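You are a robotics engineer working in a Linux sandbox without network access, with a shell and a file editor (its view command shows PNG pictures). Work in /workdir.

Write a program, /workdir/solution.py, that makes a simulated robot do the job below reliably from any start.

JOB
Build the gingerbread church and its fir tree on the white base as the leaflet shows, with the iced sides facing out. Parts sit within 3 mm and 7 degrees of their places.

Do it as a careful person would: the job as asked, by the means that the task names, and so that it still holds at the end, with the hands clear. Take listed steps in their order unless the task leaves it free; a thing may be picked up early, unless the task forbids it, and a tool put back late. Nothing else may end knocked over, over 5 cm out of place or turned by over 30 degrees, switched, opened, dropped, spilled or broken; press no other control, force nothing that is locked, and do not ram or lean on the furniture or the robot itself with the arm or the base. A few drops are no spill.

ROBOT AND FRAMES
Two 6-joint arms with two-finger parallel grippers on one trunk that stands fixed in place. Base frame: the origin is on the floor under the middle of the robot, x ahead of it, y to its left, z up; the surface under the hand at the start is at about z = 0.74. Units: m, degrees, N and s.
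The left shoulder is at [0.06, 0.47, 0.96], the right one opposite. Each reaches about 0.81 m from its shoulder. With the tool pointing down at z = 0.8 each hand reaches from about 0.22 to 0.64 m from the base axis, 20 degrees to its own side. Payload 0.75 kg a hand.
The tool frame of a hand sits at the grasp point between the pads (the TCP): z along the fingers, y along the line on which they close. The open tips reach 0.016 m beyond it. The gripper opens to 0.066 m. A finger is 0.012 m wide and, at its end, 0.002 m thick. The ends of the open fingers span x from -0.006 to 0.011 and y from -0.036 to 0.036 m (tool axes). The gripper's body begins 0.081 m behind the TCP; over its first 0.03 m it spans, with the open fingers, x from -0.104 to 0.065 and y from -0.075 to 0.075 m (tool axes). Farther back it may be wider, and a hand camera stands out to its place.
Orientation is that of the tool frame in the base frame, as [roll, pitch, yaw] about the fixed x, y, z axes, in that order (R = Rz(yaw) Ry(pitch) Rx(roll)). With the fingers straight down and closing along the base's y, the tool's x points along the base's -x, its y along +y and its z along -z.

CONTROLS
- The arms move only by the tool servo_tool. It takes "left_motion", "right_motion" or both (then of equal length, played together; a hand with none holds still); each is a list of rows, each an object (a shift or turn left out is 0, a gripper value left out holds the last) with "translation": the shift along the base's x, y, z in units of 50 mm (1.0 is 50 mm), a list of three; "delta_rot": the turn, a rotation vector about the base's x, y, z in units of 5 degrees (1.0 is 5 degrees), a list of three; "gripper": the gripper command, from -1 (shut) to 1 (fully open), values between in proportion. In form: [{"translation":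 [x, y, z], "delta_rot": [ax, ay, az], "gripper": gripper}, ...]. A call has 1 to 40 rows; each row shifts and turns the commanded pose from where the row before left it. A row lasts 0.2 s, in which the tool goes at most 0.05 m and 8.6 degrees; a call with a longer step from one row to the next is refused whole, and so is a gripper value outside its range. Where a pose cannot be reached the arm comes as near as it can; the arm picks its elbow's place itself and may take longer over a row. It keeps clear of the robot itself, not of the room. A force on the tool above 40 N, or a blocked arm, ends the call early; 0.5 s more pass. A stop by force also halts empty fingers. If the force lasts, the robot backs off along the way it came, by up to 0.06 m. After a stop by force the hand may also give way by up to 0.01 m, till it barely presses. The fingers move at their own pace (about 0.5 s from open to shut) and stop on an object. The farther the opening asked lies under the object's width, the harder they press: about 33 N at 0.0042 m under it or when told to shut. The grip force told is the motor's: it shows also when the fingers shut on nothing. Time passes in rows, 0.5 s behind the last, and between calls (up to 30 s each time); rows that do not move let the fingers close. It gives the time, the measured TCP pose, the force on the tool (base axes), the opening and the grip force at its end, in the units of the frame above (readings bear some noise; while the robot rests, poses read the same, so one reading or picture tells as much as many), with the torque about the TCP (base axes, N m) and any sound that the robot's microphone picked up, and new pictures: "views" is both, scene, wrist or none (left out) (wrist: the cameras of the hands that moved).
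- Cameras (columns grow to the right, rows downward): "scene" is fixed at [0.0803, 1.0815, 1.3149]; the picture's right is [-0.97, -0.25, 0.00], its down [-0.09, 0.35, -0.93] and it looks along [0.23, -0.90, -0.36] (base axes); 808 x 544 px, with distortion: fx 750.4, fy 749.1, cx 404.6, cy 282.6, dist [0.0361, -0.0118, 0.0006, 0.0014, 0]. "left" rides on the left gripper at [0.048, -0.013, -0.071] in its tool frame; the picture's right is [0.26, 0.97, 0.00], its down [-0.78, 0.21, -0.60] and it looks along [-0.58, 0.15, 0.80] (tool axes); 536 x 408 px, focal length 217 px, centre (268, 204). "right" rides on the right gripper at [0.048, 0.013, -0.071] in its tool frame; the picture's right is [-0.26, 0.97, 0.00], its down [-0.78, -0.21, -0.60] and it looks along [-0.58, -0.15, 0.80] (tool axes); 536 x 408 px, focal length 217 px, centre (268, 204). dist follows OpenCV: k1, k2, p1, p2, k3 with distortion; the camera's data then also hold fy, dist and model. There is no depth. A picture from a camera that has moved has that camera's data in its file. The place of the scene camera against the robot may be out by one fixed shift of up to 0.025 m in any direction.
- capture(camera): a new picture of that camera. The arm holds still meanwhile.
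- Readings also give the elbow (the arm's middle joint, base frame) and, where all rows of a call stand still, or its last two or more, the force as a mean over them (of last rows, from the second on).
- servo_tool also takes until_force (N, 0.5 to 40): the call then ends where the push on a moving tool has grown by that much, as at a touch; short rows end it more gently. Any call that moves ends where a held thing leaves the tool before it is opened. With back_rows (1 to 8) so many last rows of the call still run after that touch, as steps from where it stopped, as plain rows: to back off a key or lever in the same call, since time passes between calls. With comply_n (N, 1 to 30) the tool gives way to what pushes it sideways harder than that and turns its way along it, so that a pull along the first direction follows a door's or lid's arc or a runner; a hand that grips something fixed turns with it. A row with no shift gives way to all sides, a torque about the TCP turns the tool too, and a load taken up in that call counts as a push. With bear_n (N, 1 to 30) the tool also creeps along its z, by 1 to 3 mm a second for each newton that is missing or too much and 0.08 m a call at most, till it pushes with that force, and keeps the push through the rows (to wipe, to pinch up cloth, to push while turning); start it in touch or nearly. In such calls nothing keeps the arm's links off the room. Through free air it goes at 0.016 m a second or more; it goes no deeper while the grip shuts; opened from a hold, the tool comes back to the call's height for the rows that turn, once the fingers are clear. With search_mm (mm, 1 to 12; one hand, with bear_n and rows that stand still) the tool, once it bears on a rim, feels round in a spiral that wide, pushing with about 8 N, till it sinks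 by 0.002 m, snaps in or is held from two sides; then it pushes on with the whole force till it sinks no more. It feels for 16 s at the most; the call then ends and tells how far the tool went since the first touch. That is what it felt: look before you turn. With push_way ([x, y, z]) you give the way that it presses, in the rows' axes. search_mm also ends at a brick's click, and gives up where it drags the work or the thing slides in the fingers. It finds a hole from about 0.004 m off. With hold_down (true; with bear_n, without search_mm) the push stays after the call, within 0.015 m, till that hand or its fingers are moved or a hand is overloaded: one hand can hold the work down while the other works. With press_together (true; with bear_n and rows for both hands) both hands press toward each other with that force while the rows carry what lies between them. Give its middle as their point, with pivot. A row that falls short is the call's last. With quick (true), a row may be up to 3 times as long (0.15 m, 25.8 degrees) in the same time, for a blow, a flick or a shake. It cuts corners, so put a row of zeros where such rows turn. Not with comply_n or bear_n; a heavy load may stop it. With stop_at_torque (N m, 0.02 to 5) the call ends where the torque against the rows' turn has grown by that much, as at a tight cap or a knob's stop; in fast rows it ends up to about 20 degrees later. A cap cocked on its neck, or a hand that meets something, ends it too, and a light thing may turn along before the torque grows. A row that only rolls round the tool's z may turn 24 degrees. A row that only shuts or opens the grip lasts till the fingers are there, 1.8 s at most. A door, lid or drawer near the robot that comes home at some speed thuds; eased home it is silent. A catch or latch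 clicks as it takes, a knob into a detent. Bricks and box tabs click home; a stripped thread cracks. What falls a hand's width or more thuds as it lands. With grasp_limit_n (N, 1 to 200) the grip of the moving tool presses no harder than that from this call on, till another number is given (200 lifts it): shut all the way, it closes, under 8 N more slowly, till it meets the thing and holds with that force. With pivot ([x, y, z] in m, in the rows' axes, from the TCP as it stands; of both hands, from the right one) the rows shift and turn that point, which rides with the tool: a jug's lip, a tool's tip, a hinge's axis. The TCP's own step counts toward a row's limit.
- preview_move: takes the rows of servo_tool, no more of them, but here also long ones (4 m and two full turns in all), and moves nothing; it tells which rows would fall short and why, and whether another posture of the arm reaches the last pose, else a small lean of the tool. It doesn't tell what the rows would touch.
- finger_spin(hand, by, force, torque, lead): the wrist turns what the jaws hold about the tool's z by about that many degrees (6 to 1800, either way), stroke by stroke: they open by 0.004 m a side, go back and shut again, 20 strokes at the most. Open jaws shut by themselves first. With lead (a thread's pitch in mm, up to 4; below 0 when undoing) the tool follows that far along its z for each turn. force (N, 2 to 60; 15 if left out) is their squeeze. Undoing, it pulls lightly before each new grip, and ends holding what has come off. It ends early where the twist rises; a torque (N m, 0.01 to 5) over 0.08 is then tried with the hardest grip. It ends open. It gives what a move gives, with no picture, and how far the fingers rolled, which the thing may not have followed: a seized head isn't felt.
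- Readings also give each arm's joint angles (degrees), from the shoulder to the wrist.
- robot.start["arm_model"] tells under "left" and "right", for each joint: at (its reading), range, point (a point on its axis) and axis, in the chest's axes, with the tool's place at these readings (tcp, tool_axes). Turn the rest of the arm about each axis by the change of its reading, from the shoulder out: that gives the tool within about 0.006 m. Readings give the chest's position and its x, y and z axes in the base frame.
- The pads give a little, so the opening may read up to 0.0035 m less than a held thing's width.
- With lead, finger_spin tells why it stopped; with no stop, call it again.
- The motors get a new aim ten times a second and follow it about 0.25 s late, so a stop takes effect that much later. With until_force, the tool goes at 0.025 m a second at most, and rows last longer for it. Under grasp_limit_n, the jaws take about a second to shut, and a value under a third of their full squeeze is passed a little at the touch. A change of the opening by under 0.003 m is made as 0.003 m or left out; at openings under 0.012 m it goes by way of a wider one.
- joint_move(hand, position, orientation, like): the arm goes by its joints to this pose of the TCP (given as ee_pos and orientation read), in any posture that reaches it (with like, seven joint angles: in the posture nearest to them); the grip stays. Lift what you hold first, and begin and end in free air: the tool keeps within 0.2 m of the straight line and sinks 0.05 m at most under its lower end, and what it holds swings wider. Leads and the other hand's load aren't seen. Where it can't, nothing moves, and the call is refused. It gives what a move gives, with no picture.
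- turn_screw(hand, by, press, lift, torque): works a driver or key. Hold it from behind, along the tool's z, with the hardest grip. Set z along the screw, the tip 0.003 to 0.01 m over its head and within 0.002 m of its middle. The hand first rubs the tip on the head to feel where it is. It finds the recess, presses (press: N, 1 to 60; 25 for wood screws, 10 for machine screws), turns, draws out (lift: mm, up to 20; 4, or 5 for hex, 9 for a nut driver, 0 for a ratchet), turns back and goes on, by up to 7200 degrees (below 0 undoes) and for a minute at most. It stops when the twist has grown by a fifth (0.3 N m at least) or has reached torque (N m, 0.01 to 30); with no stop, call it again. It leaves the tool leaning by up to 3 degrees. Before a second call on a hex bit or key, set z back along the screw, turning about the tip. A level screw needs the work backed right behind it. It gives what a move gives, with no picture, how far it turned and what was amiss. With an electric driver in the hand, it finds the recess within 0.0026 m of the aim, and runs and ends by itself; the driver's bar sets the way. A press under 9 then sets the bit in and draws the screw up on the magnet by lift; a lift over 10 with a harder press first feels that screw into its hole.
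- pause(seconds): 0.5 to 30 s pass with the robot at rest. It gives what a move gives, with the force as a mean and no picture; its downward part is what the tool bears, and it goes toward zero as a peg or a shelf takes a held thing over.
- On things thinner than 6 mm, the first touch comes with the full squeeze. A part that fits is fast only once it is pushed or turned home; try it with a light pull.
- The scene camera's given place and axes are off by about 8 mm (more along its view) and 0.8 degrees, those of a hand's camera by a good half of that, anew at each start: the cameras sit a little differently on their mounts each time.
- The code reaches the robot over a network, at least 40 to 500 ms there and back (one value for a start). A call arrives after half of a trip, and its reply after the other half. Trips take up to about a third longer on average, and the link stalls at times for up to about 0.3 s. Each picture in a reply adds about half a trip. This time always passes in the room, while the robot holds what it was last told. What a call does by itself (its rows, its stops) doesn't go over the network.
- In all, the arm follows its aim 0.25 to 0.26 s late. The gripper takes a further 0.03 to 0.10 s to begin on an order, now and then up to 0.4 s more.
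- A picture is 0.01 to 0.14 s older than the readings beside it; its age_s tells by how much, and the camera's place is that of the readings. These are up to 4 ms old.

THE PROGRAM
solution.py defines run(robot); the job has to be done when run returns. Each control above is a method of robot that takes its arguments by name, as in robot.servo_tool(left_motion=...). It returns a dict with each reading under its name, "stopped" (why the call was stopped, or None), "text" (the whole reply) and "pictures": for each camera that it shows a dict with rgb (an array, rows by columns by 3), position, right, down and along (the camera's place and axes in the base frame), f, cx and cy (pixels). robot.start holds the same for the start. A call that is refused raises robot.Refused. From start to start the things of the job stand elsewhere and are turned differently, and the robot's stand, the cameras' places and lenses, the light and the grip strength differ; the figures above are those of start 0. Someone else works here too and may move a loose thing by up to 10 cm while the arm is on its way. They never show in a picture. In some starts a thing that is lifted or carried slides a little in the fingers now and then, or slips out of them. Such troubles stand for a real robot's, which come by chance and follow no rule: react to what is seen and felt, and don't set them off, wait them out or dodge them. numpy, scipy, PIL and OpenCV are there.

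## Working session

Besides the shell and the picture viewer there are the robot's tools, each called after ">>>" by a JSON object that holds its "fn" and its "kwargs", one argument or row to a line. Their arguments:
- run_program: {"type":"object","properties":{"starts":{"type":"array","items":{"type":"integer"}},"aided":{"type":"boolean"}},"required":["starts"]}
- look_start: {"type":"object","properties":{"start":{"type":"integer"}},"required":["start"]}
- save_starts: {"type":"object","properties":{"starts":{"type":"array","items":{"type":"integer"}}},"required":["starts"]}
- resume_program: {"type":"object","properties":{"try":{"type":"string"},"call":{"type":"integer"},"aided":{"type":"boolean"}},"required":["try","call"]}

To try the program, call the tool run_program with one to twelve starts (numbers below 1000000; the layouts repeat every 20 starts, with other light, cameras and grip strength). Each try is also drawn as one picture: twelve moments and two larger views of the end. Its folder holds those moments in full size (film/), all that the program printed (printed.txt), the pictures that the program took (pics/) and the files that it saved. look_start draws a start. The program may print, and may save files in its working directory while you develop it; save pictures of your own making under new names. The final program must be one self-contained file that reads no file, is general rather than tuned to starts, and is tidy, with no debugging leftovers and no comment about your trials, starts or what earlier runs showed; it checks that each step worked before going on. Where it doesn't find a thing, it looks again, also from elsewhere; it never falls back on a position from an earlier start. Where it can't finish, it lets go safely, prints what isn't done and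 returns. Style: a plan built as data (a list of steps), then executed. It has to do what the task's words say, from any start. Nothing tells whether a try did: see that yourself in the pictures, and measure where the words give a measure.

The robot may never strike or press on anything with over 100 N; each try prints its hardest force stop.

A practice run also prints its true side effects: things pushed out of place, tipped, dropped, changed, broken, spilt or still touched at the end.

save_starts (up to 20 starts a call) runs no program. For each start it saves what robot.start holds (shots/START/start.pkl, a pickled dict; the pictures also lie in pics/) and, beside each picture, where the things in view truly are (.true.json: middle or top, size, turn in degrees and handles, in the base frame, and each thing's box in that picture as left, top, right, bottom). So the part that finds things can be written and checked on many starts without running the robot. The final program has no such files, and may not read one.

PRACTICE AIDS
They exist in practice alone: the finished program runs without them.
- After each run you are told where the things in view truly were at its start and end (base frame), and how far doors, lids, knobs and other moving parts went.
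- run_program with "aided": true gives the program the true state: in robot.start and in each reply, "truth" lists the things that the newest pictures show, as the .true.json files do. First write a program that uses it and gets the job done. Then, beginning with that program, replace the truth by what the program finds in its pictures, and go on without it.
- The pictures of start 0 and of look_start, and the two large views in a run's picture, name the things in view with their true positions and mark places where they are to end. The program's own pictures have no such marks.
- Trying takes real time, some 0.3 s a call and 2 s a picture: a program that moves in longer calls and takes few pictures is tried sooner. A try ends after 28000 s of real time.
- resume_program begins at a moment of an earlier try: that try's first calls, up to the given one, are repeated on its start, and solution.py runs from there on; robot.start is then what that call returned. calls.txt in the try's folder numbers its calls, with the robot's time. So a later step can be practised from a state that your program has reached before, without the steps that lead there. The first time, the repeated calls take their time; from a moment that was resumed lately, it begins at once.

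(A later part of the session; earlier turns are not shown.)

```bash
cd /workdir && cat src/a_geom.py src/f_kin.py src/g_world.py
```

```text
from collections import namedtuple
from contextlib import suppress
from copy import copy
from functools import cache, partial
from itertools import islice, product

import cv2
import numpy as np
from scipy.spatial import Delaunay, KDTree
from scipy.spatial.distance import cdist
from scipy.spatial.transform import Rotation

cv2.setNumThreads(1)

# ---------------------------------------------------------------- geometry
# Lengths are in millimetres and angles in radians; a pose is a 4 x 4 matrix.

DEG = np.pi / 180
HOOK = [lambda *a: None] * 3  # DEV
note = lambda *a: HOOK[0](*a)  # DEV
UP = np.array([0.0, 0.0, 1.0])


def about(axis, angle):
    """Rotation matrices about a coordinate axis, for one angle or many."""
    i, j = (axis + 1) % 3, (axis + 2) % 3
    out = np.zeros(np.shape(angle) + (3, 3))
    out[..., axis, axis] = 1
    out[..., i, i] = out[..., j, j] = np.cos(angle)
    out[..., j, i], out[..., i, j] = np.sin(angle), -np.sin(angle)
    return out


rx, ry, rz = (partial(about, axis) for axis in range(3))


def rot(vector):
    return cv2.Rodrigues(vector)[0] if vector.ndim == 1 else Rotation.from_rotvec(vector).as_matrix()


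def rotvec(matrix):
    return Rotation.from_matrix(matrix).as_rotvec()


def pose(position=(0, 0, 0), rotation=np.eye(3)):
    out = np.zeros(np.broadcast_shapes(np.shape(position)[:-1], np.shape(rotation)[:-2]) + (4, 4))
    out[..., :3, :3], out[..., :3, 3], out[..., 3, 3] = rotation, position, 1
    return out


def at(x, y, z=0.0, yaw=0.0):
    """An upright pose; the yaw is in degrees."""
    return pose((x, y, z), rz(yaw * DEG))


def inv(frame):
    return pose(-frame[:3, :3].T @ frame[:3, 3], frame[:3, :3].T)


def apply(frame, points):
    turned = np.asarray(points, float) @ np.swapaxes(frame[..., :3, :3], -1, -2)
    return turned + (frame[:3, 3] if frame.ndim == 2 else frame[..., None, :3, 3])


def shifted(frame, by):
    return pose(frame[..., :3, 3] + by, frame[..., :3, :3])


def twist(step):
    """The pose made of a shift and a rotation vector."""
    return pose(step[..., :3], rot(step[..., 3:]))


def untwist(frame):
    return np.r_[frame[:3, 3], rotvec(frame[:3, :3])]


def gap(a, b):
    """Shift and turn that lead from pose b to pose a, in the outer axes."""
    return np.r_[a[:3, 3] - b[:3, 3], rotvec(a[:3, :3] @ b[:3, :3].T)]


def yaw_of(frame):
    return np.arctan2(frame[1, 0], frame[0, 0])


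def norm(vector):
    return float(np.linalg.norm(vector))


def orthonormal(columns):
    u, _, v = np.linalg.svd(np.array(columns, float).T)
    return u @ v


def spread(shift, turn):
    """Six standard deviations, from millimetres and degrees."""
    return np.r_[np.broadcast_to(shift, 3), np.broadcast_to(turn, 3) * DEG].astype(float)
from e_shapes import *  # DEV

# ---------------------------------------------------------------- the robot's own geometry

SIDE = {"left": 1, "right": -1}
UPPER_ARM, FOREARM, HAND = np.array([60.0, 0, 300]), 300.0, 199.7
CRANK = np.arctan2(UPPER_ARM[0], UPPER_ARM[2])
LOWEST, HIGHEST = np.array([-150, -95, 30, -150, 16, -168]) * DEG, np.array([150, 66, 160, 150, 120, 168]) * DEG
DOWN = np.diag([-1.0, 1.0, -1.0])
WIDEST = 66.0
FINGER = np.array([(0.1, 16), (8.3, 16), (19.4, -32), (24.7, -42.3), (27.3, -46.8), (27.3, -49.5), (25.7, -53),
                   (18, -70), (-10, -70), (-25, -54)])  # its outline in the tool's x and z


def shoulder(hand):
    return np.array([60.0, 470.0 * SIDE[hand], 960.0])


def camera_mount(hand):
    s = SIDE[hand]
    axes = [[0.2555 * s, 0.9668, 0], [-0.776, 0.205 * s, -0.5966], [-0.5768, 0.1525 * s, 0.8025]]
    return pose((48, -12.8 * s, -71.2), orthonormal(axes))


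def chain(hand, q):
    """For joint angles (one set or many): the tool's pose, and a point and direction of each axis."""
    q = np.moveaxis(np.asarray(q, float), -1, 0)
    waist = rz(q[0])
    upper = waist @ ry(q[1])
    fore = upper @ ry(q[2] - np.pi / 2)
    rolled = fore @ rx(q[3])
    last = rolled @ ry(q[4]) @ rx(q[5])
    elbow = shoulder(hand) + upper @ UPPER_ARM
    root, wrist = np.broadcast_to(shoulder(hand), elbow.shape), elbow + FOREARM * fore[..., 0]
    axes = [waist[..., 2], waist[..., 1], waist[..., 1], fore[..., 0], rolled[..., 1], last[..., 0]]
    tool = pose(wrist + HAND * last[..., 0], last @ ry(np.pi / 2))
    return tool, np.stack([root, root, elbow, wrist, wrist, wrist], -2), np.stack(axes, -2)


def joints(hand, tool):
    """The joint angles for tool poses; out of reach, the elbow comes out straight."""
    wrist = tool[..., :3, 3] - HAND * tool[..., :3, 2] - shoulder(hand)
    out, upper = np.hypot(wrist[..., 0], wrist[..., 1]), norm(UPPER_ARM)
    bend = np.arccos(np.clip(((wrist ** 2).sum(-1) - upper ** 2 - FOREARM ** 2) / (2 * upper * FOREARM), -1, 1))
    waist = np.arctan2(wrist[..., 1], wrist[..., 0])
    lean = np.arctan2(out, wrist[..., 2]) - np.arctan2(FOREARM * np.sin(bend), upper + FOREARM * np.cos(bend))
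    rest = ry(np.pi / 2 - lean - bend) @ rz(-waist) @ tool[..., :3, :3] @ ry(-np.pi / 2)
    return np.stack([waist, lean - CRANK, bend + CRANK, np.arctan2(rest[..., 1, 0], -rest[..., 2, 0]),
                     np.arccos(np.clip(rest[..., 0, 0], -1, 1)), np.arctan2(rest[..., 0, 1], rest[..., 0, 2])], -1)


def leeway(q):
    """Degrees that the tightest joint has left; negative where the pose is not to be used."""
    return np.minimum(q - LOWEST, HIGHEST - q).min(-1) / DEG


def gravity_torques(hand, q):
    """Roughly what each joint bears of the arm's weight, in N m."""
    tool, points, axes = chain(hand, q)
    root, elbow, wrist = (points[..., k, :] for k in (1, 2, 3))
    links = ((root + elbow) / 2, 2), ((elbow + wrist) / 2, 3), (wrist + 85 * tool[..., :3, 2], 6)
    return sum((axes * np.cross(centre[..., None, :] - points, -0.008 * UP)).sum(-1) * (np.arange(6) < carried)
               for centre, carried in links)


def finger_sides(opening):
    """The outlines of the inner and the outer side of both fingers, in the tool's frame."""
    back = 16 - FINGER[:, 1]
    sides = [np.c_[FINGER[:, 0], opening / 2 + y, FINGER[:, 1]] for y in (0.1 * back, 2 + 0.39 * np.minimum(back, 72))]
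    return np.array([[side * [1, sign, 1] for side in sides] for sign in (1, -1)])


@cache
def hand_balls(opening):
    """Balls (x, y, z, radius) that stand for the fingers, the gripper's body and its cameras."""
    balls = [(48, 0, -82, 28), (-55, 0, -115, 30), (-88, 0, -115, 32), (0, 0, -135, 36), (0, 0, -175, 36)]
    balls += [(x, y, -88, 20) for x in (-12, 20) for y in (-57, -28, 0, 28, 57)]
    for back in (0, 5, 11, 18, 26, 36, 48, 62):
        xs = np.linspace(-0.36 * back, 8.3 + 0.23 * back + 5 * (back > 50), 2 + back // 14)
        for x, y, sign in product(xs, (0.1 * back, 2 + 0.39 * back), (-1, 1)):
            balls.append((x, sign * (opening / 2 + y), 16 - back, 0.03 * back))
    return np.array(balls, float)


def hand_mask(lens, camera, opening):
    """Which pixels a hand covers, for a camera given in its tool's frame."""
    mask = np.zeros((lens.height, lens.width), np.uint8)
    for inner, outer in apply(inv(camera), finger_sides(opening)):
        for polygon in [inner, outer, *np.stack([inner, np.roll(inner, 1, 0), np.roll(outer, 1, 0), outer], 1)]:
            polygon = lens.project(clip_near(polygon))
            if len(polygon):
                cv2.fillPoly(mask, [np.rint(np.clip(polygon, -2e4, 2e4)).astype(np.int32)], 1)
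    if norm(camera[:3, 3] - camera_mount("left")[:3, 3]) > 45:
        for *middle, radius in hand_balls(opening):
            near = apply(inv(camera), middle)
            if near[2] > radius > 10:
                cv2.circle(mask, lens.project(near).astype(int).tolist(), int(lens.f * radius / near[2]), 1, -1)
    return mask


def seat_of_camera(hand, lens, rgb, opening):
    """The camera's pose on the hand, from where the dark fingers show in its picture."""
    light = np.log(np.clip(rgb.max(2), 25, 130).astype(np.float32))
    shares = np.linspace(0, 1, 12)[:, None]
    tails, runs = [], []
    for inner, outer in finger_sides(opening):
        for a, b, length in ((outer[1], outer[2], 0.7), (inner[0], inner[-1], 0.9), (inner[0], inner[1], 1.0)):
            tails.append(a + (b - a) * length * shares)
            runs.append(np.tile((b - a) / norm(b - a), (len(shares), 1)))
    tails, runs, camera = np.vstack(tails), np.vstack(runs), camera_mount(hand)
    here, ahead = (lens.project(apply(inv(camera), points)) for points in (tails, tails + runs))
    outward = (ahead - here)[:, ::-1] * [-1, 1] / np.linalg.norm(ahead - here, axis=1)[:, None]
    outward *= np.repeat([-1, 1, -1, 1, -1, 1], len(shares))[:, None]
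    for step, count, blur in ((1.5, 8, 3.0), (0.5, 4, 1.5), (0.15, 4, 0.8)):
        shifts = np.array(list(product(range(-count, count + 1), repeat=3))) * step
        pixels = lens.project(apply(inv(camera), tails - shifts[:, None]))
        soft = cv2.GaussianBlur(light, (0, 0), blur)
        outside, inside = (cv2.remap(soft, (pixels + k * blur * outward).astype(np.float32), None, cv2.INTER_LINEAR,
                                     borderMode=cv2.BORDER_REPLICATE) for k in (1, -1))
        camera = shifted(camera, shifts[np.argmax((outside - inside).sum(1))])
    return camera
from f_kin import *  # DEV

# ---------------------------------------------------------------- what is believed about the room
# One Kalman filter holds the errors of both arms, of their cameras and of every thing's pose.

DRIFT = 0.25  # millimetres by which a long move makes the tool's place less sure


def adjoint(frame):
    """Carries a small shift and turn, given in a frame, over to the base frame."""
    out = np.zeros((6, 6))
    out[:3, :3] = out[3:, 3:] = frame[:3, :3]
    out[:3, 3:] = np.cross(frame[:3, 3], frame[:3, :3].T).T
    return out


class Frame:
    """A pose that is estimated against a parent: another frame, an arm, or nothing."""

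    def __init__(self, world, parent, local, doubt):
        self.world, self.parent, self.local = world, parent, local
        self.block = world.enrol(self, doubt)

    @property
    def pose(self):
        return self.local if self.parent is None else self.parent.pose @ self.local

    def motion(self):
        """How the frame moves with each of the filter's unknowns."""
        out = np.zeros((6, self.world.size)) if self.parent is None else self.parent.motion()
        out[:, self.block] += adjoint(self.pose)
        return out

    def correct(self, step):
        self.local = self.local @ twist(step[self.block])

    def attach(self, parent):
        """Ties the frame, where it is now, to a new parent."""
        world, place = self.world, self.pose
        change = np.eye(world.size)
        change[self.block] = adjoint(inv(place)) @ (self.motion() - parent.motion())
        world.covariance = change @ world.covariance @ change.T
        world.loosen(self.block, spread(0.05, 0.05))
        self.parent, self.local = parent, inv(parent.pose) @ place

    def put(self, parent, place, doubt):
        """Forgets where the frame was and starts anew at the given place."""
        self.parent, self.local = parent, inv(parent.pose) @ place
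        self.world.covariance[self.block, :] = self.world.covariance[:, self.block] = 0
        self.world.loosen(self.block, doubt)

    def unsettle(self, doubt, pivot=np.eye(4)):
        """Allows for a motion of this size about a pivot, which is given in the frame itself."""
        carry = adjoint(pivot) * doubt
        self.world.covariance[np.ix_(self.block, self.block)] += carry @ carry.T


class Thing(Frame):
    def __init__(self, world, shape, parent, local, doubt):
        super().__init__(world, parent, local, doubt)
        self.shape, self.name, self.mesh = shape, shape.name, shape.mesh
        self.edges, self.match = 0, 0.0  # in the last picture: edge points due, and the share found
        self.area, self.alike = 0, 0.0  # pixels due, and the share that had its colours
        self.placed, self.stand = False, None
        self.haunts = []  # once it has been lost: the poses at which it is likeliest to turn up

    def level(self):
        """The room's axes at the thing's middle, in its own frame."""
        return pose(self.shape.middle, self.pose[:3, :3].T)


def bodies(things):
    return [(thing.mesh, thing.pose) for thing in things]


class ArmModel:
    """Where a tool truly is for given joint readings: the arm's mount is a little out, and so is each joint."""

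    def __init__(self, world, hand):
        self.world, self.hand = world, hand
        self.q, self.opening, self.local = np.zeros(6), WIDEST, np.zeros(6)
        self.block = world.enrol(self, np.array([1.2, 0.7, 0.6, 3.5, 2, 3.5]) * DEG)
        self.mount = Frame(world, None, pose(shoulder(hand)), spread((5, 4, 1.5), (0.3, 0.6, 0.1)))
        self.camera = Frame(world, self, camera_mount(hand), spread(4, 0.4))

    @property
    def displacement(self):
        return self.mount.pose @ pose(-shoulder(self.hand))

    def linkage(self, q):
        """The true pose of the tool, and a true point and direction of each axis."""
        (tool, points, axes), off = chain(self.hand, q + self.local), self.displacement
        return off @ tool, apply(off, points), axes @ off[:3, :3].T

    def tool_at(self, q):
        return self.linkage(q)[0]

    def joints_for(self, tool):
        return joints(self.hand, inv(self.displacement) @ tool) - self.local

    @property
    def pose(self):
        return self.tool_at(self.q)

    def motion(self):
        _, points, axes = self.linkage(self.q)
        out = self.mount.motion()
        out[:, self.block] = np.c_[np.cross(points, axes), axes].T
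        return out

    def correct(self, step):
        self.local = self.local + step[self.block]

    def unsettle(self, by):
        """Allows for all of the arm's errors to have changed, by about so many millimetres at the tool."""
        self.world.loosen(self.block, by * np.array([0.1, 0.1, 0.12, 0.25, 0.25, 0.25]) * DEG)
        self.mount.unsettle(by * spread(0.7, 0.05))

    def moved_to(self, q):
        self.unsettle(DRIFT * np.sqrt(0.02 + min(1.0, np.abs(q - self.q).max() / (40 * DEG))))
        self.q = q


class View:
    """A picture, its lens and the pixels in it that tell nothing."""

    def __init__(self, picture):
        self.rgb = np.asarray(picture["rgb"])
        height, width = self.rgb.shape[:2]
        self.lens = Lens(picture["f"], picture["cx"] - 0.5, picture["cy"] - 0.5, width, height)
        self.told = pose(np.array(picture["position"]) * 1000,
                         orthonormal([picture[axis] for axis in ("right", "down", "along")]))
        self.hidden = np.zeros((height, width), bool)

    def cropped(self, pixels, margin):
        """The part of the view around these pixels (row, column), in whole blocks of eight."""
        top, left = np.maximum(pixels.min(0) - margin, 0) // 8 * 8
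        bottom, right = np.minimum(pixels.max(0) + margin, self.hidden.shape) // 8 * 8
        part = copy(self)
        part.rgb, part.hidden = self.rgb[top:bottom, left:right], self.hidden[top:bottom, left:right]
        part.lens = Lens(self.lens.f, *(self.lens.centre - (left, top)), right - left, bottom - top)
        return part

    def hide_hands(self, camera, arms):
        hands = np.max([hand_mask(self.lens, inv(arm.pose) @ camera, arm.opening) for arm in arms], 0)
        away = cv2.distanceTransform(1 - hands, cv2.DIST_L2, 3)
        soft = cv2.GaussianBlur(self.rgb, (3, 3), 0)
        black = ((soft.max(2) < 95) & (np.ptp(soft, axis=2) < 16) & (away < 25)).astype(np.uint8)
        black = cv2.dilate(cv2.erode(black, np.ones((11, 11), np.uint8)), np.ones((15, 15), np.uint8))
        self.hidden = (away < 3) | (black > 0)


# Passes of a fit: the picture's scale, the pixels searched, and the misses (full pixels) still heeded.
CLOSE = ((0.5, 4, 5, 1.5), (1.0, 3, 2.5, 0.8), (1.0, 2, 1.0, 0.6))
WIDE = ((0.25, 4, 12, 4), (0.5, 5, 8, 2), *CLOSE)
WIDER = ((0.125, 4, 25, 8), (0.125, 4, 16, 6), *WIDE)
SHAPE_DOUBT = np.r_[spread(0.12, 0.2), 0.3, 0.3, 0.3]  # how far a picture may mislead about a pose and three sizes


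# How a thing may have moved about a pivot in its own frame: as a rule, and at most.
Play = namedtuple("Play", "pivot near far")


def skin(thing, count):
    """Points all over a thing, about so many on its largest side: where each lies, the way it faces, and its hue."""
    cell = np.sqrt(np.prod(np.sort(thing.shape.size)[1:]) / count)
    lens, rows = Lens(5000 / cell, 50, 50, 101, 101), []
    for turn in (*rx(np.arange(4) * np.pi / 2), *ry(np.array([-1, 1]) * np.pi / 2)):
        camera = pose(thing.shape.middle, turn) @ pose(-5000 * UP)
        face_at, nearness, colours, _ = render(lens, camera, [(thing.mesh, np.eye(4))])
        v, u = np.nonzero(face_at)
        points = apply(camera, lens.rays(np.c_[u, v]) / nearness[v, u, None])
        rows.append(np.c_[points, np.tile(-turn[:, 2], (len(u), 1)), hue(colours)[face_at[v, u]]])
    return np.split(np.vstack(rows).astype(np.float32), (3, 6), axis=1)


class Palette:
    """How well a picture's colours speak for poses of one thing, given where the others are."""

    def __init__(self, view, camera, thing, count):
        self.lens, self.camera = view.lens.scaled(0.5), camera
        self.points, self.normals, self.hues = skin(thing, count)
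        rgb, hidden = (cv2.resize(image.astype(np.float32), None, None, 0.5, 0.5, cv2.INTER_AREA)
                       for image in (view.rgb, view.hidden))
        rest = Drawing(self.lens, camera, bodies(other for other in thing.world.things if other is not thing))
        self.seen, self.nearness = hue(balanced(rgb, rest.rgb, hidden == 0)), rest.nearness + hidden
        self.new = ((np.linalg.norm(self.seen - hue(rest.rgb), axis=2) > CLOSE_HUE) | (rest.owner <= 0)) & (hidden == 0)
        main_hues = hue(thing.mesh.colours[0]), np.median(self.hues[abs(self.normals[:, 1]) > 0.5], 0)
        own, ground = (np.min([np.linalg.norm(self.seen - one, axis=2) for one in hues], 0)
                       for hues in (main_hues, hue(np.array([TEAL, WOOD]))))
        self.tolerance = np.minimum(CLOSE_HUE, 2 * ground).astype(np.float32)
        self.plain = cv2.morphologyEx(np.uint8(own < self.tolerance), cv2.MORPH_CLOSE, np.ones((5, 5), np.uint8)) > 0

    def showing(self, places):
        """For each pose and each point of the skin: its pixel's row and column, and how large it shows there."""
        local = (inv(self.camera) @ places).astype(np.float32)
        turns = local[:, :3, :3].swapaxes(1, 2)
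        near = self.points @ turns + local[:, None, :3, 3]
        facing = np.maximum(-np.einsum("ijk,ijk->ij", near, self.normals @ turns), 0) / np.linalg.norm(near, axis=2)
        u, v = np.moveaxis(np.rint(np.clip(self.lens.project(near), -1, 9999)).astype(int), -1, 0)
        inside = (u >= 0) & (v >= 0) & (u < self.lens.width) & (v < self.lens.height)
        pixels = v * inside, u * inside
        enlarged = (150 / np.clip(near[..., 2], 40, 150)) ** 2
        return pixels, facing * enlarged * (inside & (self.nearness[pixels] * near[..., 2] < 1))

    def worth(self, places):
        """For each pose, how much of the thing's visible skin shows its colours, less how much does not."""
        pixels, shown = self.showing(places)
        alike = ((self.seen[pixels] - self.hues) ** 2).sum(-1) < self.tolerance[pixels] ** 2
        found = np.maximum(alike, 0.5 * self.plain[pixels])
        return (shown * np.where(found > 0, found * (0.1 + 0.9 * self.new[pixels]), -1)).sum(1)


def hunt(thing, play, worth, toll):
    """The move within its play that gives a thing the worthiest pose, and what that gains over staying."""
    chance = np.random.default_rng(0)
    steps = chance.uniform(-1, 1, (3000, 6)) * play.far
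    steps[:1200, 3:] = 0
    for size in (0.12, 0.06, 0.03, 0):
        moves = play.pivot @ twist(steps) @ inv(play.pivot)
        scores = worth(thing.pose @ moves) - toll * np.linalg.norm(steps / (play.far + 1e-9), axis=1)
        steps = np.repeat(steps[np.argsort(-scores)[:30]], 16, 0)
        steps[1:] += size * play.far * chance.normal(size=steps[1:].shape)
    return moves[scores.argmax()], scores.max() - worth(thing.pose[None])[0]


def likely_moves(view, camera, thing, play):
    """Yields moves after which a thing's edges, or its colours, would lie clearly better on the picture's."""
    things, palette = thing.world.things, Palette(view, camera, thing, 400)
    found = Matches(view.rgb, view.hidden, view.lens, camera, bodies(things), 2, 0.5)
    own = np.nonzero(found.body == things.index(thing))[0][:160]
    if len(own) >= 10:
        whole = palette.showing(thing.pose[None])[1].sum() + 5
        for worth in (lambda places: found.likeness(own, inv(camera) @ places),
                      lambda places: palette.worth(places) / whole):
            move, gain = hunt(thing, play, worth, 0.02)
            if gain > 0.06:
                yield move


class World:
    def __init__(self):
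        self.members, self.covariance = [], np.zeros((0, 0))
        self.things, self.missing = [], []  # those whose places are known, and those still to be found
        self.spots = []  # where to look to see the whole mat

    @property
    def size(self):
        return len(self.covariance)

    def enrol(self, member, doubt):
        block = np.arange(self.size, self.size + len(doubt))
        self.members.append(member)
        self.covariance = np.pad(self.covariance, (0, len(doubt)))
        self.loosen(block, doubt)
        return block

    def loosen(self, block, doubt):
        self.covariance[block, block] += np.square(doubt)

    def state(self):
        return self.covariance.copy(), [dict(vars(thing)) for thing in self.things], [m.local for m in self.members]

    def restore(self, state):
        self.covariance = state[0].copy()
        for thing, attributes in zip(self.things, state[1]):
            vars(thing).update(attributes)
        for member, local in zip(self.members, state[2]):
            member.local = local

    def add(self, shape, parent, local, doubt):
        self.things.append(Thing(self, shape, parent, local, doubt))
        return self.things[-1]

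    def jostle(self):
        """Allows for the work to have been nudged."""
        for thing in self.things:
            if thing.placed:
                thing.unsettle(spread((0.2, 0.2, 0), (0, 0, 0.08)) if thing.shape is BASE else spread(0.1, 0.3))

    def shift(self, step):
        for member in self.members:
            member.correct(step)

    def pin(self, frame, other, spot, wanted, doubt):
        """Takes it as measured that a frame has the wanted pose against another, judged at a spot of that other."""
        back = inv(other.pose @ spot)
        miss = untwist(back @ other.pose @ wanted @ inv(back @ frame.pose))
        link = adjoint(back) @ (frame.motion() - other.motion())
        gain = self.covariance @ link.T @ np.linalg.inv(link @ self.covariance @ link.T + np.diag(doubt ** 2))
        self.shift(gain @ miss)
        self.covariance = self.covariance - gain @ link @ self.covariance

    def evidence(self, view, camera, things, found, tolerance, trust):
        """Sums up what the matched edges say, as information about the filter's unknowns."""
        eye, eye_motion = camera.pose, camera.motion()
        information, pull = np.zeros((self.size, self.size)), np.zeros(self.size)
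        for number, thing in enumerate(things):
            own = found.body == number
            thing.edges, thing.match = int(own.sum()), 0.0
            thing.area, thing.alike = found.area[number], found.alike[number] / (found.area[number] + 1)
            if thing.edges < 6:
                continue
            points, across = apply(thing.pose, found.points[own]), found.across[own]
            near = apply(inv(eye), points)
            miss = ((found.seen[own] - view.lens.project(near)) * across).sum(1)
            weight = np.clip((found.score[own] - 0.55) / 0.3, 0, 1) / (1 + (miss / tolerance) ** 2) ** 2
            thing.match = float(np.mean(weight > 0.2))
            if thing.match < trust:
                continue
            slope = np.c_[across, -(across * near[:, :2]).sum(1) / near[:, 2]] * view.lens.f / near[:, 2:]
            slope, middle = slope @ eye[:3, :3].T, points.mean(0)
            stretch = (slope @ thing.pose[:3, :3]) * (found.points[own] - thing.shape.middle) / thing.shape.size
            rows = np.c_[slope, np.cross(points - middle, slope), stretch]
            square = rows.T @ (rows * weight[:, None]) / tolerance ** 2
            cap = np.linalg.inv(np.eye(9) + square * SHAPE_DOUBT ** 2)
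            link = adjoint(pose(-middle)) @ (thing.motion() - eye_motion)
            information += link.T @ (cap[:6] @ square[:, :6] @ link)
            pull += link.T @ (cap[:6] @ (rows.T @ (weight * miss))) / tolerance ** 2
        return information, pull

    def fit(self, view, camera, passes=CLOSE, things=None):
        """Adjusts all poses until the drawn edges lie on those in the picture."""
        things = self.things if things is None else things
        prior, total = np.linalg.inv(self.covariance), np.zeros(self.size)
        for scale, reach, first, last in passes:
            found = Matches(view.rgb, view.hidden, view.lens, camera.pose, bodies(things), reach, scale)
            for tolerance in np.geomspace(first, last, 4):
                information, pull = self.evidence(view, camera, things, found, tolerance, 0.25 * (reach <= 2))
                step = np.linalg.solve(prior + information, pull - prior @ total)
                self.shift(step)
                total += step
        covariance = np.linalg.inv(prior + information)
        self.covariance = (covariance + covariance.T) / 2

    def agreement(self, without=None):
        """The share of the model's edges that the last fit found."""
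        things = [thing for thing in self.things if thing is not without]
        return (sum(thing.match * thing.edges for thing in things) + 20) / (sum(thing.edges for thing in things) + 30)

    def explain(self, view, arm, loose=None, play=None):
        """Fits a hand's picture, searching as widely as it takes; an unexplained picture changes nothing.

        The loose thing counts as moved within its play if that explains the picture clearly better.
        """
        before, fits = self.state(), []
        for passes, slack in ((CLOSE, 0.0), (WIDE, 1.5), (WIDER, 5.0)):
            self.restore(before)
            arm.unsettle(slack)
            start = self.state()
            self.fit(view, arm.camera, passes)
            fits.append((self.agreement(loose) - 0.04 * len(fits), start, self.state()))
            if max(fit[0] for fit in fits) > 0.7 - 0.15 * len(fits):
                break
        agreement, start, fitted = max(fits, key=lambda fit: fit[0])
        self.restore(fitted if agreement > 0.22 else (before[0], fitted[1], before[2]))
        self.said = [round(fit[0], 2) for fit in fits]  # DEV
        if not loose or loose.match > 0.8:
            return
        best, bar = self.state(), max(loose.match + 0.09, 0.27)
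        steady = loose.local  # DEV
        self.said += [round(loose.match, 2)]  # DEV
        for jump in (np.eye(4), *likely_moves(view, arm.camera.pose, loose, play)):
            self.restore(start)
            loose.local = loose.local @ jump
            loose.unsettle(play.near, play.pivot)
            self.fit(view, arm.camera, WIDE)
            self.said += [round(loose.match, 2)]  # DEV
            if loose.match > bar and self.agreement(loose) > max(agreement - 0.15, 0.22):
                best, bar = self.state(), loose.match + 0.03
                self.said += ["TAKEN", untwist(inv(steady @ play.pivot) @ loose.local @ play.pivot)]  # DEV
        self.restore(best)
```

```bash
cd /workdir && cat src/h_arm.py src/k_skills.py src/l_main.py
```

```text
from g_world import *  # DEV

# ---------------------------------------------------------------- driving an arm

STICTION = np.array([0.14, 0.82, 0.3, 0.03, 0.05, 0.0]) * DEG  # how far each joint's aim has to lead it
SAG = np.array([0, -0.175, -0.07, -0.6, -0.5, 0]) * DEG  # and how much farther for each N m that it bears
PAD = np.array([4.0, 0.0, 10.0])  # the middle of the fingers' hold, in the tool's frame
EMPTY = 1.5  # newtons of squeeze under which the fingers hold nothing


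class Trouble(Exception):
    """A step did not come out as it should."""


class Lost(Trouble):
    """A thing is not where it was believed to be."""

    def __init__(self, thing, how):
        super().__init__(f"the {thing.name} {how}")
        self.thing = thing


def between(path, shift=30.0, turn=6.0):
    """Joint angles along a path, in steps of at most so many millimetres and degrees."""
    out = []
    for a, b in zip(path, path[1:]):
        tools = chain("left", np.linspace(a, b, 7))[0]
        far = np.linalg.norm(np.diff(tools[:, :3], axis=0), axis=1).sum(0)
        count = int(max(far[3] / shift, norm(far[:3]) / np.sqrt(2) / (turn * DEG))) + 1
        out += list(np.linspace(a, b, count + 1)[1:])
    return np.array(out).reshape(-1, 6)


def play_of(thing):
    """How a thing can move by itself: between the fingers, over the mat, or in its socket."""
    if isinstance(thing.parent, Arm):
        return Play(inv(thing.local) @ pose(PAD), spread((3, 0.5, 3), (2, 8, 2)), spread((18, 0, 18), (0, 25, 0)))
    if thing.parent.shape is MAT:
        return Play(thing.level(), spread((15, 15, 0), (0, 0, 10)), spread((40, 40, 0), (0, 0, 30)))
    return Play(pose(thing.shape.boxes[0, 0]), spread(4, 6), spread(8, 8))


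class Arm(ArmModel):
    def __init__(self, robot, world, hand):
        super().__init__(world, hand)
        self.robot, self.other, self.view = robot, None, None
        self.held, self.grip, self.failed = None, None, []  # failed: the grips of attempts that went wrong
        self.read(robot.start)
        self.halt()

    def halt(self):
        """Takes the arm to be at rest where it is."""
        self.wanted, self.lead = self.q, np.zeros(6)
        self.aim, self.unsure = self.q + SAG * gravity_torques(self.hand, self.q), 20.0  # the command, and its doubt

    def read(self, reply):
        self.reply = reply
        if self.hand in reply["pictures"]:
            self.view = View(reply["pictures"][self.hand])
            told = self.view.told @ inv(camera_mount(self.hand))
        else:
            turn = Rotation.from_euler("xyz", reply[self.hand + "_orientation"], degrees=True)
            told = pose(np.array(reply[self.hand + "_ee_pos"]) * 1000, turn.as_matrix())
        self.moved_to(joints(self.hand, told))
        self.opening = reply[self.hand + "_grip_width"] * 1000
        self.squeeze = reply[self.hand + "_grip_force"]
        self.force = np.array(reply[self.hand + "_wrist_force"])

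    def rows(self, path, pace):
        """Rows along a path of joint angles, eased at its ends, with each aim ahead of its joint by the stiction."""
        stops = [self.wanted, *between([self.wanted, *path], 44 * pace, 7.8 * min(1.0, 1.5 * pace))]
        if len(stops) > 2 and pace > 0.15:
            ending = np.outer([0.55, 0.85, 1], stops[-1] - stops[-2]) + stops[-2]
            stops = [stops[0], 0.6 * stops[0] + 0.4 * stops[1], *stops[1:-1], *ending]
        rows = []
        for q in stops[1:]:
            self.lead = np.clip(self.lead + 20 * (q - self.wanted), -STICTION, STICTION)
            last, self.wanted, self.aim = self.aim, q, q + self.lead + SAG * gravity_torques(self.hand, q)
            step = gap(*chain(self.hand, [self.aim, last])[0])
            count = int(max(norm(step[:3]) / 49.5, norm(step[3:]) / (8.5 * DEG))) + 1
            rows += [{"translation": (step[:3] / 50 / count).tolist(),
                      "delta_rot": (step[3:] / DEG / 5 / count).tolist()} for _ in range(count)]
        return rows

    def move(self, path=(), opening=None, look=None, pace=1.0, rest=0, touching=False):
        """Follows a path of joint angles, then looks at a thing (or, with True, at whatever is there)."""
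        self.unsure += 0.1 + np.abs(np.diff([self.wanted, *path], axis=0)).sum(0).max() / (6 * DEG)
        rows = self.rows(path, pace) + [{} for _ in range(rest if len(path) else max(rest, 1))]
        if opening is not None:
            rows[0]["gripper"] = float(np.clip(2 * opening / WIDEST - 1, -1, 1))
        while rows:
            some, rows = rows[:40], rows[40:]
            views = "wrist" if look and not rows else "none"
            self.read(self.robot.servo_tool(**{self.hand + "_motion": some}, views=views))
            short = not rows and norm(gap(*chain(self.hand, [self.wanted, self.q])[0])[:3]) > 18
            stopped = short or self.reply["stopped"] or "commanded pose" in self.reply["text"]
            if stopped:
                note("STOP", short, self.reply["stopped"], self.reply["text"][:300])  # DEV
                self.other.read(self.reply)
                self.other.halt()
                self.halt()
            for arm in (self, self.other):
                if arm.held and arm.squeeze < EMPTY:
                    part, arm.held = arm.held, None
                    raise Lost(part, "slipped out of the fingers")
            if stopped and len(path):
                raise Trouble(f"the {self.hand} arm was stopped")
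        HOOK[1](self, len(path), pace, touching)  # DEV
        if len(path) and not touching:
            gain = self.unsure / (self.unsure + 1 + 6 * pace)
            self.aim, self.unsure = self.aim - gain * (self.wanted - self.q), (1 - gain) * self.unsure
        if not touching:
            self.wanted = self.q
        if look:
            self.study(self.held if look is True else look)

    def look(self, thing=True):
        self.move(look=thing, touching=True)

    def study(self, thing=None):
        """Fits the model to the newest picture of this hand's camera, allowing for the thing to have shifted."""
        self.other.read(self.reply)
        self.view.hide_hands(self.camera.pose, (self, self.other))
        self.world.explain(self.view, self, thing, thing and play_of(thing))
        if thing and isinstance(thing.parent, Arm):
            thing.unsettle(spread((0.15, 0.05, 0.15), (0.3, 0.3, 0.2)), play_of(thing).pivot)

    def straight(self, *tools):
        """Joint angles that lead the tool straight through these poses."""
        path, last = [], self.tool_at(self.wanted)
        for tool in tools:
            step = gap(tool, last)
            count = int(max(norm(step[:3]) / 20, norm(step[3:]) / (6 * DEG))) + 1
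            path += [pose(last[:3, 3] + step[:3] * k / count, rot(step[3:] * k / count) @ last[:3, :3])
                     for k in range(1, count + 1)]
            last = tool
        path = self.joints_for(np.array(path))
        if leeway(path).min() < -9 or np.abs(np.diff([self.wanted, *path], axis=0)).max() > 60 * DEG:
            raise Trouble(f"the {self.hand} hand cannot reach there")
        return path

    def settle(self, tool, within=0.7, tries=3):
        """Nudges the tool until its readings put it at the pose."""
        for _ in range(tries):
            off = gap(tool, self.pose)
            if norm(off[:3]) < within and norm(off[3:]) < within * DEG:
                return
            self.move(self.straight(tool), pace=0.1)
from j_find import *  # DEV

# ---------------------------------------------------------------- taking, passing on and placing

# shape: what is placed; anchor: the shape that it goes on; place: its pose on that; turns: yaws that do equally well;
# ways: rows of poses (against the place) that it may come in by; rim: how high it would sit if it missed its socket
Step = namedtuple("Step", "shape anchor place turns ways rim")


def check_seen(thing):
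    if thing.area > 150 and thing.alike < (0.45 if thing.match > 0.15 else 0.8):
        raise Lost(thing, "is not where it was")


def squeezed(part, arm):
    """The part as it looks in the grip: a little thinner between the fingers."""
    axis, middle = inv(part.local)[:3, 1], part.shape.middle
    thinner = np.eye(3) - (0.02 + 0.0006 * arm.squeeze) * np.outer(axis, axis)
    return Mesh(moved(part.shape.mesh.faces, pose(middle, thinner) @ pose(-middle)))


def shut(arm, part, grip):
    """Closes on the part no harder than it takes, and ties the part to the hand."""
    bite = grip.bite
    for allowance in (1, 0.8, 0.5, 0):
        arm.move(opening=grip.width - bite, rest=3)
        note("shut", bite, arm.opening, arm.squeeze)  # DEV
        if arm.squeeze > max(allowance * grip.force, 2 * EMPTY):
            break
        bite += min(0.1 + (1.1 * grip.force - arm.squeeze) / 8, 0.3 * grip.bite)
        arm.move(opening=slackened(grip), rest=2)
    else:
        raise Lost(part, "was not between the fingers")
    hold = inv(part.pose) @ arm.pose @ pose(PAD)
    part.attach(arm)
    part.unsettle(spread((0.3, 1.0, 0.3), (2.0, 0.7, 1.5)), hold)
    square = 0.8 if grip.flat else 50
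    arm.world.pin(part, arm, pose(PAD), inv(grip.tool), spread((50, 0.3, 50), (square, 50, square)))
    arm.held, part.mesh = part, squeezed(part, arm)


def grasp(arm, part, grip):
    arm.grip = grip
    travel(arm, backed(part.pose @ grip.tool), grip.opening, look=part)
    check_seen(part)
    arm.move(arm.straight(backed(part.pose @ grip.tool, 30), backed(part.pose @ grip.tool, 1)), look=part, pace=0.4)
    check_seen(part)
    note("grasp", gap(arm.pose, part.pose @ grip.tool))  # DEV
    arm.settle(part.pose @ grip.tool, 1.5)
    shut(arm, part, grip)


def pick(arm, part, grip):
    make_room(arm, arm.joints_for(shifted(part.pose @ grip.tool, [0 * UP, LIFT * UP])))
    grasp(arm, part, grip)
    arm.move(arm.straight(shifted(arm.pose, UP * LIFT)), pace=0.2, look=True)


def let_go(arm, parent=None):
    """Opens the hand and draws it back; the part stays with the parent, or with the other hand."""
    part, arm.held = arm.held, None
    if parent:
        part.attach(parent)
        part.mesh = part.shape.mesh
        part.unsettle(spread(1.5, 2.5), pose(part.shape.boxes[0, 0]))
    if norm(arm.wanted - arm.q) > 0.1 * DEG:
        arm.move([arm.q], touching=True)
    arm.move(opening=slackened(arm.grip), rest=2)
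    arm.move(arm.straight(backed(arm.pose)), pace=0.4, look=parent and part)


def lead(arm, places, **how):
    """Moves the held part straight through these poses."""
    arm.move(arm.straight(*[place @ inv(arm.held.local) for place in places]), **how)


def hover(arm, target):
    """Brings the held part to rest at a pose."""
    for _ in range(4):
        lead(arm, [target], pace=0.08)
        off = gap(arm.held.pose, target)
        note("hover", off[:3], arm.force)  # DEV
        if norm(off[:2]) < 1.6 and abs(off[2]) < 2:
            return


def size_up(part, eyes):
    """Looks at a part with one camera after the other for as long as that shifts it."""
    for eye in (eyes[::-1] * 2)[:4]:
        before = part.local
        eye.look(part)
        if max(misplacement(part, part.parent.pose @ before)) < 2:
            return


def feel_in(arm, home, rim, eyes):
    """Lowers the held part in short presses; where it lands on the rim, lifts it and aims anew."""
    part, chance = arm.held, np.random.default_rng(0)
    firm = 7.4 + 0.09 * arm.grip.force  # newtons felt plus millimetres of lag that mean it goes no deeper

    def height():
        return part.pose[2, 3] - home()[2, 3]

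    top = rim
    for misses in range(24):
        aside = chance.uniform(-1, 1, 2) * min(0.1 * misses, 1.5)
        hover(arm, shifted(home(), (*aside, top + 3)))
        aim = top - 3.5
        while True:
            lead(arm, [shifted(home(), (*aside, aim))], pace=0.06, touching=True)
            note("peck", misses, aside, untwist(inv(home()) @ part.pose), aim, arm.force, arm.squeeze)  # DEV
            if arm.force[2] + height() - aim > firm or height() - aim > 7 or height() < 0.5:
                break
            aim = min(aim - 1.5, max(height() - (3.5 if height() > rim - 5 else 7), -2.5))
        arm.world.jostle()
        if height() < max(rim - 4, 3.5) or misses % 3 == 1:
            if misses % 6 == 4:
                part.unsettle(play_of(part).near / 2, play_of(part).pivot)
                arm.look()
            size_up(part, eyes)
            note("seen", untwist(inv(home()) @ part.pose))  # DEV
            if height() < 2 + 0.3 * min(misses, 0.8 * rim):
                return
        top = height()
    raise Trouble(f"the {part.name} does not go into its place")


def set_down(arm, place):
    """Puts the held part back on its stand or down on the mat."""
    part = arm.held
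    on_stand = part.stand and norm(gap(place, part.stand.pose)[:2]) < 5
    support, rim = (part.stand, part.stand.shape.size[2]) if on_stand else (arm.world.things[0], 4)
    local = inv(support.pose) @ place
    travel(arm, shifted(place, UP * LIFT) @ inv(part.local), look=True)
    lead(arm, [shifted(support.pose @ local, UP * (rim + 4))], pace=0.3)
    feel_in(arm, lambda: support.pose @ local, rim, [arm])
    let_go(arm, support)


def pass_on(move):
    """Leaves the part to the taker, from hand to hand or by putting it down."""
    if move.in_air:
        travel(move.arm, move.meeting @ inv(move.part.local), look=True)
        grasp(move.taker, move.part, move.second)
        let_go(move.arm)
        park(move.arm)
    else:
        set_down(move.arm, move.meeting)
        pick(move.taker, move.part, move.second)


def misplacement(part, home):
    """How far the middle of a part is from where it belongs, in millimetres and degrees."""
    off = inv(home) @ part.pose
    middle = part.shape.middle
    turn = rotvec(off[:3, :3]) * ([0, 1, 1] if part.shape is STICK else 1)
    return norm(apply(off, middle) - middle), norm(turn) / DEG


def line_up(arm, target):
    """Holds a part that has no socket still where it is to be let go."""
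    for attempt in range(4):
        off = max(misplacement(arm.held, target()))
        note("line", untwist(inv(target()) @ arm.held.pose))  # DEV
        if off < 0.8 + 0.2 * attempt:
            return
        arm.settle(target() @ inv(arm.held.local), 0.8)
        arm.look()


def watch(arm, part, stops):
    """Has the free arm look from the side at a part that the other will lead through these poses."""
    outline = box_balls(part.shape, stops[-2])[:, :3]
    lower = outline[outline[:, 2] < outline[:, 2].min() + 50]
    sides = [stops[-1][:3, :3] @ (0.55 * x, y, 0) + 0.65 * UP for x, y in product((-1, 1), repeat=2)]
    tool = viewpoint(arm, lower[::len(lower) // 14 + 1], sides, 150,
                     [*(stops @ inv(part.local)), backed(stops[-1] @ inv(part.local))])
    if tool is None:
        park(arm)
        return []
    if norm(gap(tool, arm.pose)) > 1:
        travel(arm, tool, WIDEST)
    return [arm]


def place(arm, step, anchor, yaw, way):
    part, turn = arm.held, at(0, 0, 0, yaw)

    def home():
        return anchor.pose @ step.place @ turn

    first, *way = [inv(turn) @ stop @ turn for stop in way]
    travel(arm, home() @ first @ inv(part.local), look=part)
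    eyes = [arm] + watch(arm.other, part, home() @ [first, *way, np.eye(4)])
    lead(arm, home() @ [first, way[0]], pace=0.35)
    size_up(part, eyes)
    check_seen(anchor)
    if way[1:]:
        lead(arm, home() @ way[1:], pace=0.3, look=part)
    note("above", untwist(inv(home()) @ part.pose))  # DEV
    if step.rim:
        feel_in(arm, lambda: home() @ pose(rotation=way[-1][:3, :3]), step.rim, eyes)
    else:
        line_up(arm, lambda: home() @ way[-1])
    let_go(arm, anchor)
    if max(misplacement(part, home())) > 1.5:
        eyes[-1].look(part)
    note("PLACED", part.name, untwist(inv(home()) @ part.pose), misplacement(part, home()))  # DEV
    check_seen(part)
    if not sign_off(part, step, anchor, len(arm.failed)):
        raise Trouble("the {} sits {:.0f} mm and {:.0f} degrees off".format(part.name, *misplacement(part, home())))


def sign_off(part, step, anchor, failures):
    """Counts the step as done if the part sits in its place."""
    for local in step.place @ [at(0, 0, 0, yaw) for yaw in step.turns]:
        shift, angle = misplacement(part, anchor.pose @ local)
        if shift < (3.5 if step.rim else 2.0) + 0.2 * failures and angle < 6:
            part.attach(anchor)
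            if step.rim:
                part.world.pin(part, anchor, step.place, local, spread((0.5, 0.5, 0.2), (0.7, 0.3, 1)))
            part.placed = step
    return part.placed


def ways_of(step, anchor):
    return np.array([anchor.pose @ step.place @ np.array(way + [np.eye(4)] * bool(step.rim)) @ at(0, 0, 0, yaw)
                     for yaw, way in product(step.turns, step.ways)])


def carry_out(step, arms):
    """Fetches a part for the step and places it."""
    things = arms[0].world.things
    anchor = next(thing for thing in things if thing.shape is step.anchor)
    parts = [thing for thing in things if thing.shape is step.shape and not thing.placed]
    parts = [part for part in parts if part.parent is anchor or part.haunts] or parts
    if not any(arm.held for arm in arms) and sign_off(parts[0], step, anchor, 0):
        return
    for _ in range(4):
        move = best_transfer(arms, parts, ways_of(step, anchor))
        note("transfer", move)  # DEV
        if not move.arm.held:
            pick(move.arm, move.part, move.grip)
        if move.meeting is None:
            return place(move.arm, step, anchor, *list(product(step.turns, step.ways))[move.way])
        pass_on(move)
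    raise Trouble(f"no grip suits the {step.shape.name}")


def look_over(arms):
    """Makes sure from both sides that all that was placed is still there."""
    world = arms[0].world
    base = next(thing for thing in world.things if thing.shape is BASE)
    for arm in arms:
        park(arm.other)
        if glance(arm, base.pose[:2, 3], (-0.6, 0.7 * SIDE[arm.hand], 1), 330):
            note("over", *[(t.name, int(t.area), float(t.alike), t.match) for t in world.things if t.placed])  # DEV
            for thing in world.things:
                if thing.placed:
                    check_seen(thing)


# ---------------------------------------------------------------- after a mishap


def withdraw(arm):
    """Gets a hand that is close to something clear: straight up with a part, straight back without."""
    if Obstacles(arm).gaps(arm.q[None], loaded_balls(arm))[0] < 8:
        arm.move(arm.straight(shifted(arm.pose, UP * LIFT) if arm.held else backed(arm.pose)), pace=0.3, look=True)


def get_clear(arms):
    """Settles which hand holds the part, if any, and gets both clear of the work."""
    for arm in arms:
        if arm.grip:
            arm.failed.append(arm.grip)
            if not arm.held and arm.opening < slackened(arm.grip) - 3:
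                arm.move(opening=slackened(arm.grip), rest=2)
    for arm in arms:
        if arm.held and arm.held.parent is not arm:
            if arm.other.held:
                let_go(arm)
            else:
                arm.held.attach(arm)
    for arm in sorted(arms, key=lambda arm: arm.held is not None):
        with suppress(Trouble):
            withdraw(arm)


def find_again(arms, lost, step):
    """Looks for what has gone missing: first around where it was, then everywhere."""
    world, spots = arms[0].world, []
    if lost in world.things and not any(arm.held is lost for arm in arms):
        homes = [t.pose @ step.place for t in world.things if t.shape is step.anchor and lost.shape is step.shape]
        homes += list(resting_places(lost)) if lost.stand else []
        lost.haunts = [lost.pose] + [home for home in homes if norm(gap(home, lost.pose)[:2]) < 60]
        spots = [lost.pose[:2, 3] + aside for aside in ((0, -70), (50, 0), (0, 70), (-50, 0))]
        lost.mesh, lost.placed = lost.shape.mesh, lost.shape is BASE
        world.things.remove(lost)
        world.missing.append(lost)
    for where in (spots, world.spots):
        search([arm for arm in arms if not arm.held], where)


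def put_away(arm):
    """Sets down a part that cannot be placed: on its stand if that is in reach, or else on the mat."""
    part = arm.held
    for places in (resting_places(part), *[free_places(part, lie) for lie in (*lies(part.shape), np.eye(4))]):
        costs = taking_costs(arm, part, places, [present_grip(arm)])[:, 0]
        if costs.min() < np.inf:
            return set_down(arm, places[costs.argmin()])
from k_skills import *  # DEV

# ---------------------------------------------------------------- the plan, in the leaflet's order

PITCH = 35.6 * DEG  # of the roofs
ONE_WAY, BOTH_WAYS = (0,), (0, 180)
INTO_SLOT = [[at(0, 0, 42), at(0, 0, 20)]]
BETWEEN_GABLES = [[at(0, 0, 82, yaw), at(0, 0, 26, yaw), at(0, 0, 20)] for yaw in (-25, 25)]
AGAINST_TOWER = [[at(0, -22, 45), pose((0, -4, 20), rx(1.2 * DEG))]]

PLAN = [
    Step(GABLE, BASE, at(NAVE - 61, 0, FLOOR, -90), ONE_WAY, INTO_SLOT, TAB),
    Step(GABLE, BASE, at(NAVE + 61, 0, FLOOR, 90), ONE_WAY, INTO_SLOT, TAB),
    Step(LONG_WALL, BASE, at(NAVE, 41, FLOOR, 180), ONE_WAY, BETWEEN_GABLES, TAB),
    Step(LONG_WALL, BASE, at(NAVE, -41, FLOOR, 0), ONE_WAY, BETWEEN_GABLES, TAB),
    Step(NARROW_WALL, BASE, at(TOWER + 23, 0, FLOOR, 90), ONE_WAY, [[at(0, 15, 42), at(0, 0, 20)]], TAB),
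    Step(NARROW_WALL, BASE, at(TOWER - 23, 0, FLOOR, -90), ONE_WAY, INTO_SLOT, TAB),
    Step(WIDE_WALL, BASE, at(TOWER, 26, FLOOR, 180), ONE_WAY, AGAINST_TOWER, TAB),
    Step(WIDE_WALL, BASE, at(TOWER, -26, FLOOR, 0), ONE_WAY, AGAINST_TOWER, TAB),
    *[Step(ROOF, BASE, at(NAVE, 0, 0, yaw) @ pose((0, -28, 90), rx(PITCH)), BOTH_WAYS,
           [[at(0, 0, 35), at(0, 2, 13), at(0, 1.2, 1.5)]], 0) for yaw in (180, 0)],
    Step(STICK, BASE, at(NAVE, 0, 116.2), BOTH_WAYS, [[at(8, 0, 35), at(2, 0, 16), at(0, 0, 6)]], 0),
    Step(LID, BASE, at(TOWER, 0, 126), BOTH_WAYS, [[at(0, 0, 35), at(0, 0, 15)]], 7),
    Step(TREE_FOOT, BASE, at(*TREE, FLOOR, 90), BOTH_WAYS, INTO_SLOT, TAB),
    Step(SPIRE_FOOT, LID, at(0, 0, 7.5, 90), BOTH_WAYS, [[at(0, 0, 35), at(0, 0, 16)]], 7.5),
    Step(TREE_TOP, TREE_FOOT, at(0, 0, TAB, 90), BOTH_WAYS, [[at(0, 0, 70), at(0, 0, 48)]], 20),
    Step(SPIRE_TOP, SPIRE_FOOT, at(0, 0, 7.5, 90), BOTH_WAYS, [[at(0, 0, 75), at(0, 0, 55)]], 23),
]
ATTEMPTS = 6  # at any one step


def unfinished(world):
    return [step for step in PLAN if not any(thing.placed is step for thing in world.things)]


def build(arms):
    """Works through the plan; after a mishap it gets clear, finds what was lost and tries the step again."""
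    world, mishaps = arms[0].world, []
    take_stock(arms, [step.shape for step in PLAN])
    while unfinished(world) or mishaps:
        HOOK[2](arms, mishaps)  # DEV
        try:
            if mishaps:
                get_clear(arms)
                find_again(arms, getattr(mishaps[-1], "thing", None), (unfinished(world) or PLAN)[0])
            if world.missing:
                raise Trouble(f"the {world.missing[0].name} is nowhere to be seen")
            for step in unfinished(world)[:1]:
                carry_out(step, arms)
            if not unfinished(world):
                look_over(arms)
            mishaps, arms[0].failed, arms[1].failed = [], [], []
        except Trouble as trouble:
            note("TROUBLE", trouble)  # DEV
            mishaps.append(trouble)
            if len(mishaps) == ATTEMPTS:
                raise


def run(robot):
    world = World()
    arms = [Arm(robot, world, hand) for hand in SIDE]
    arms[1].other, arms[0].other = arms
    try:
        build(arms)
    except (Trouble, robot.Refused) as trouble:
        print(f"Stopped: {trouble}. Not in place:", ", ".join(step.shape.name for step in unfinished(world)))
        with suppress(Trouble):
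            get_clear(arms)
    for arm in sorted(arms, key=lambda arm: arm.held is not None):
        with suppress(Trouble):
            if arm.held:
                put_away(arm)
            park(arm)
```

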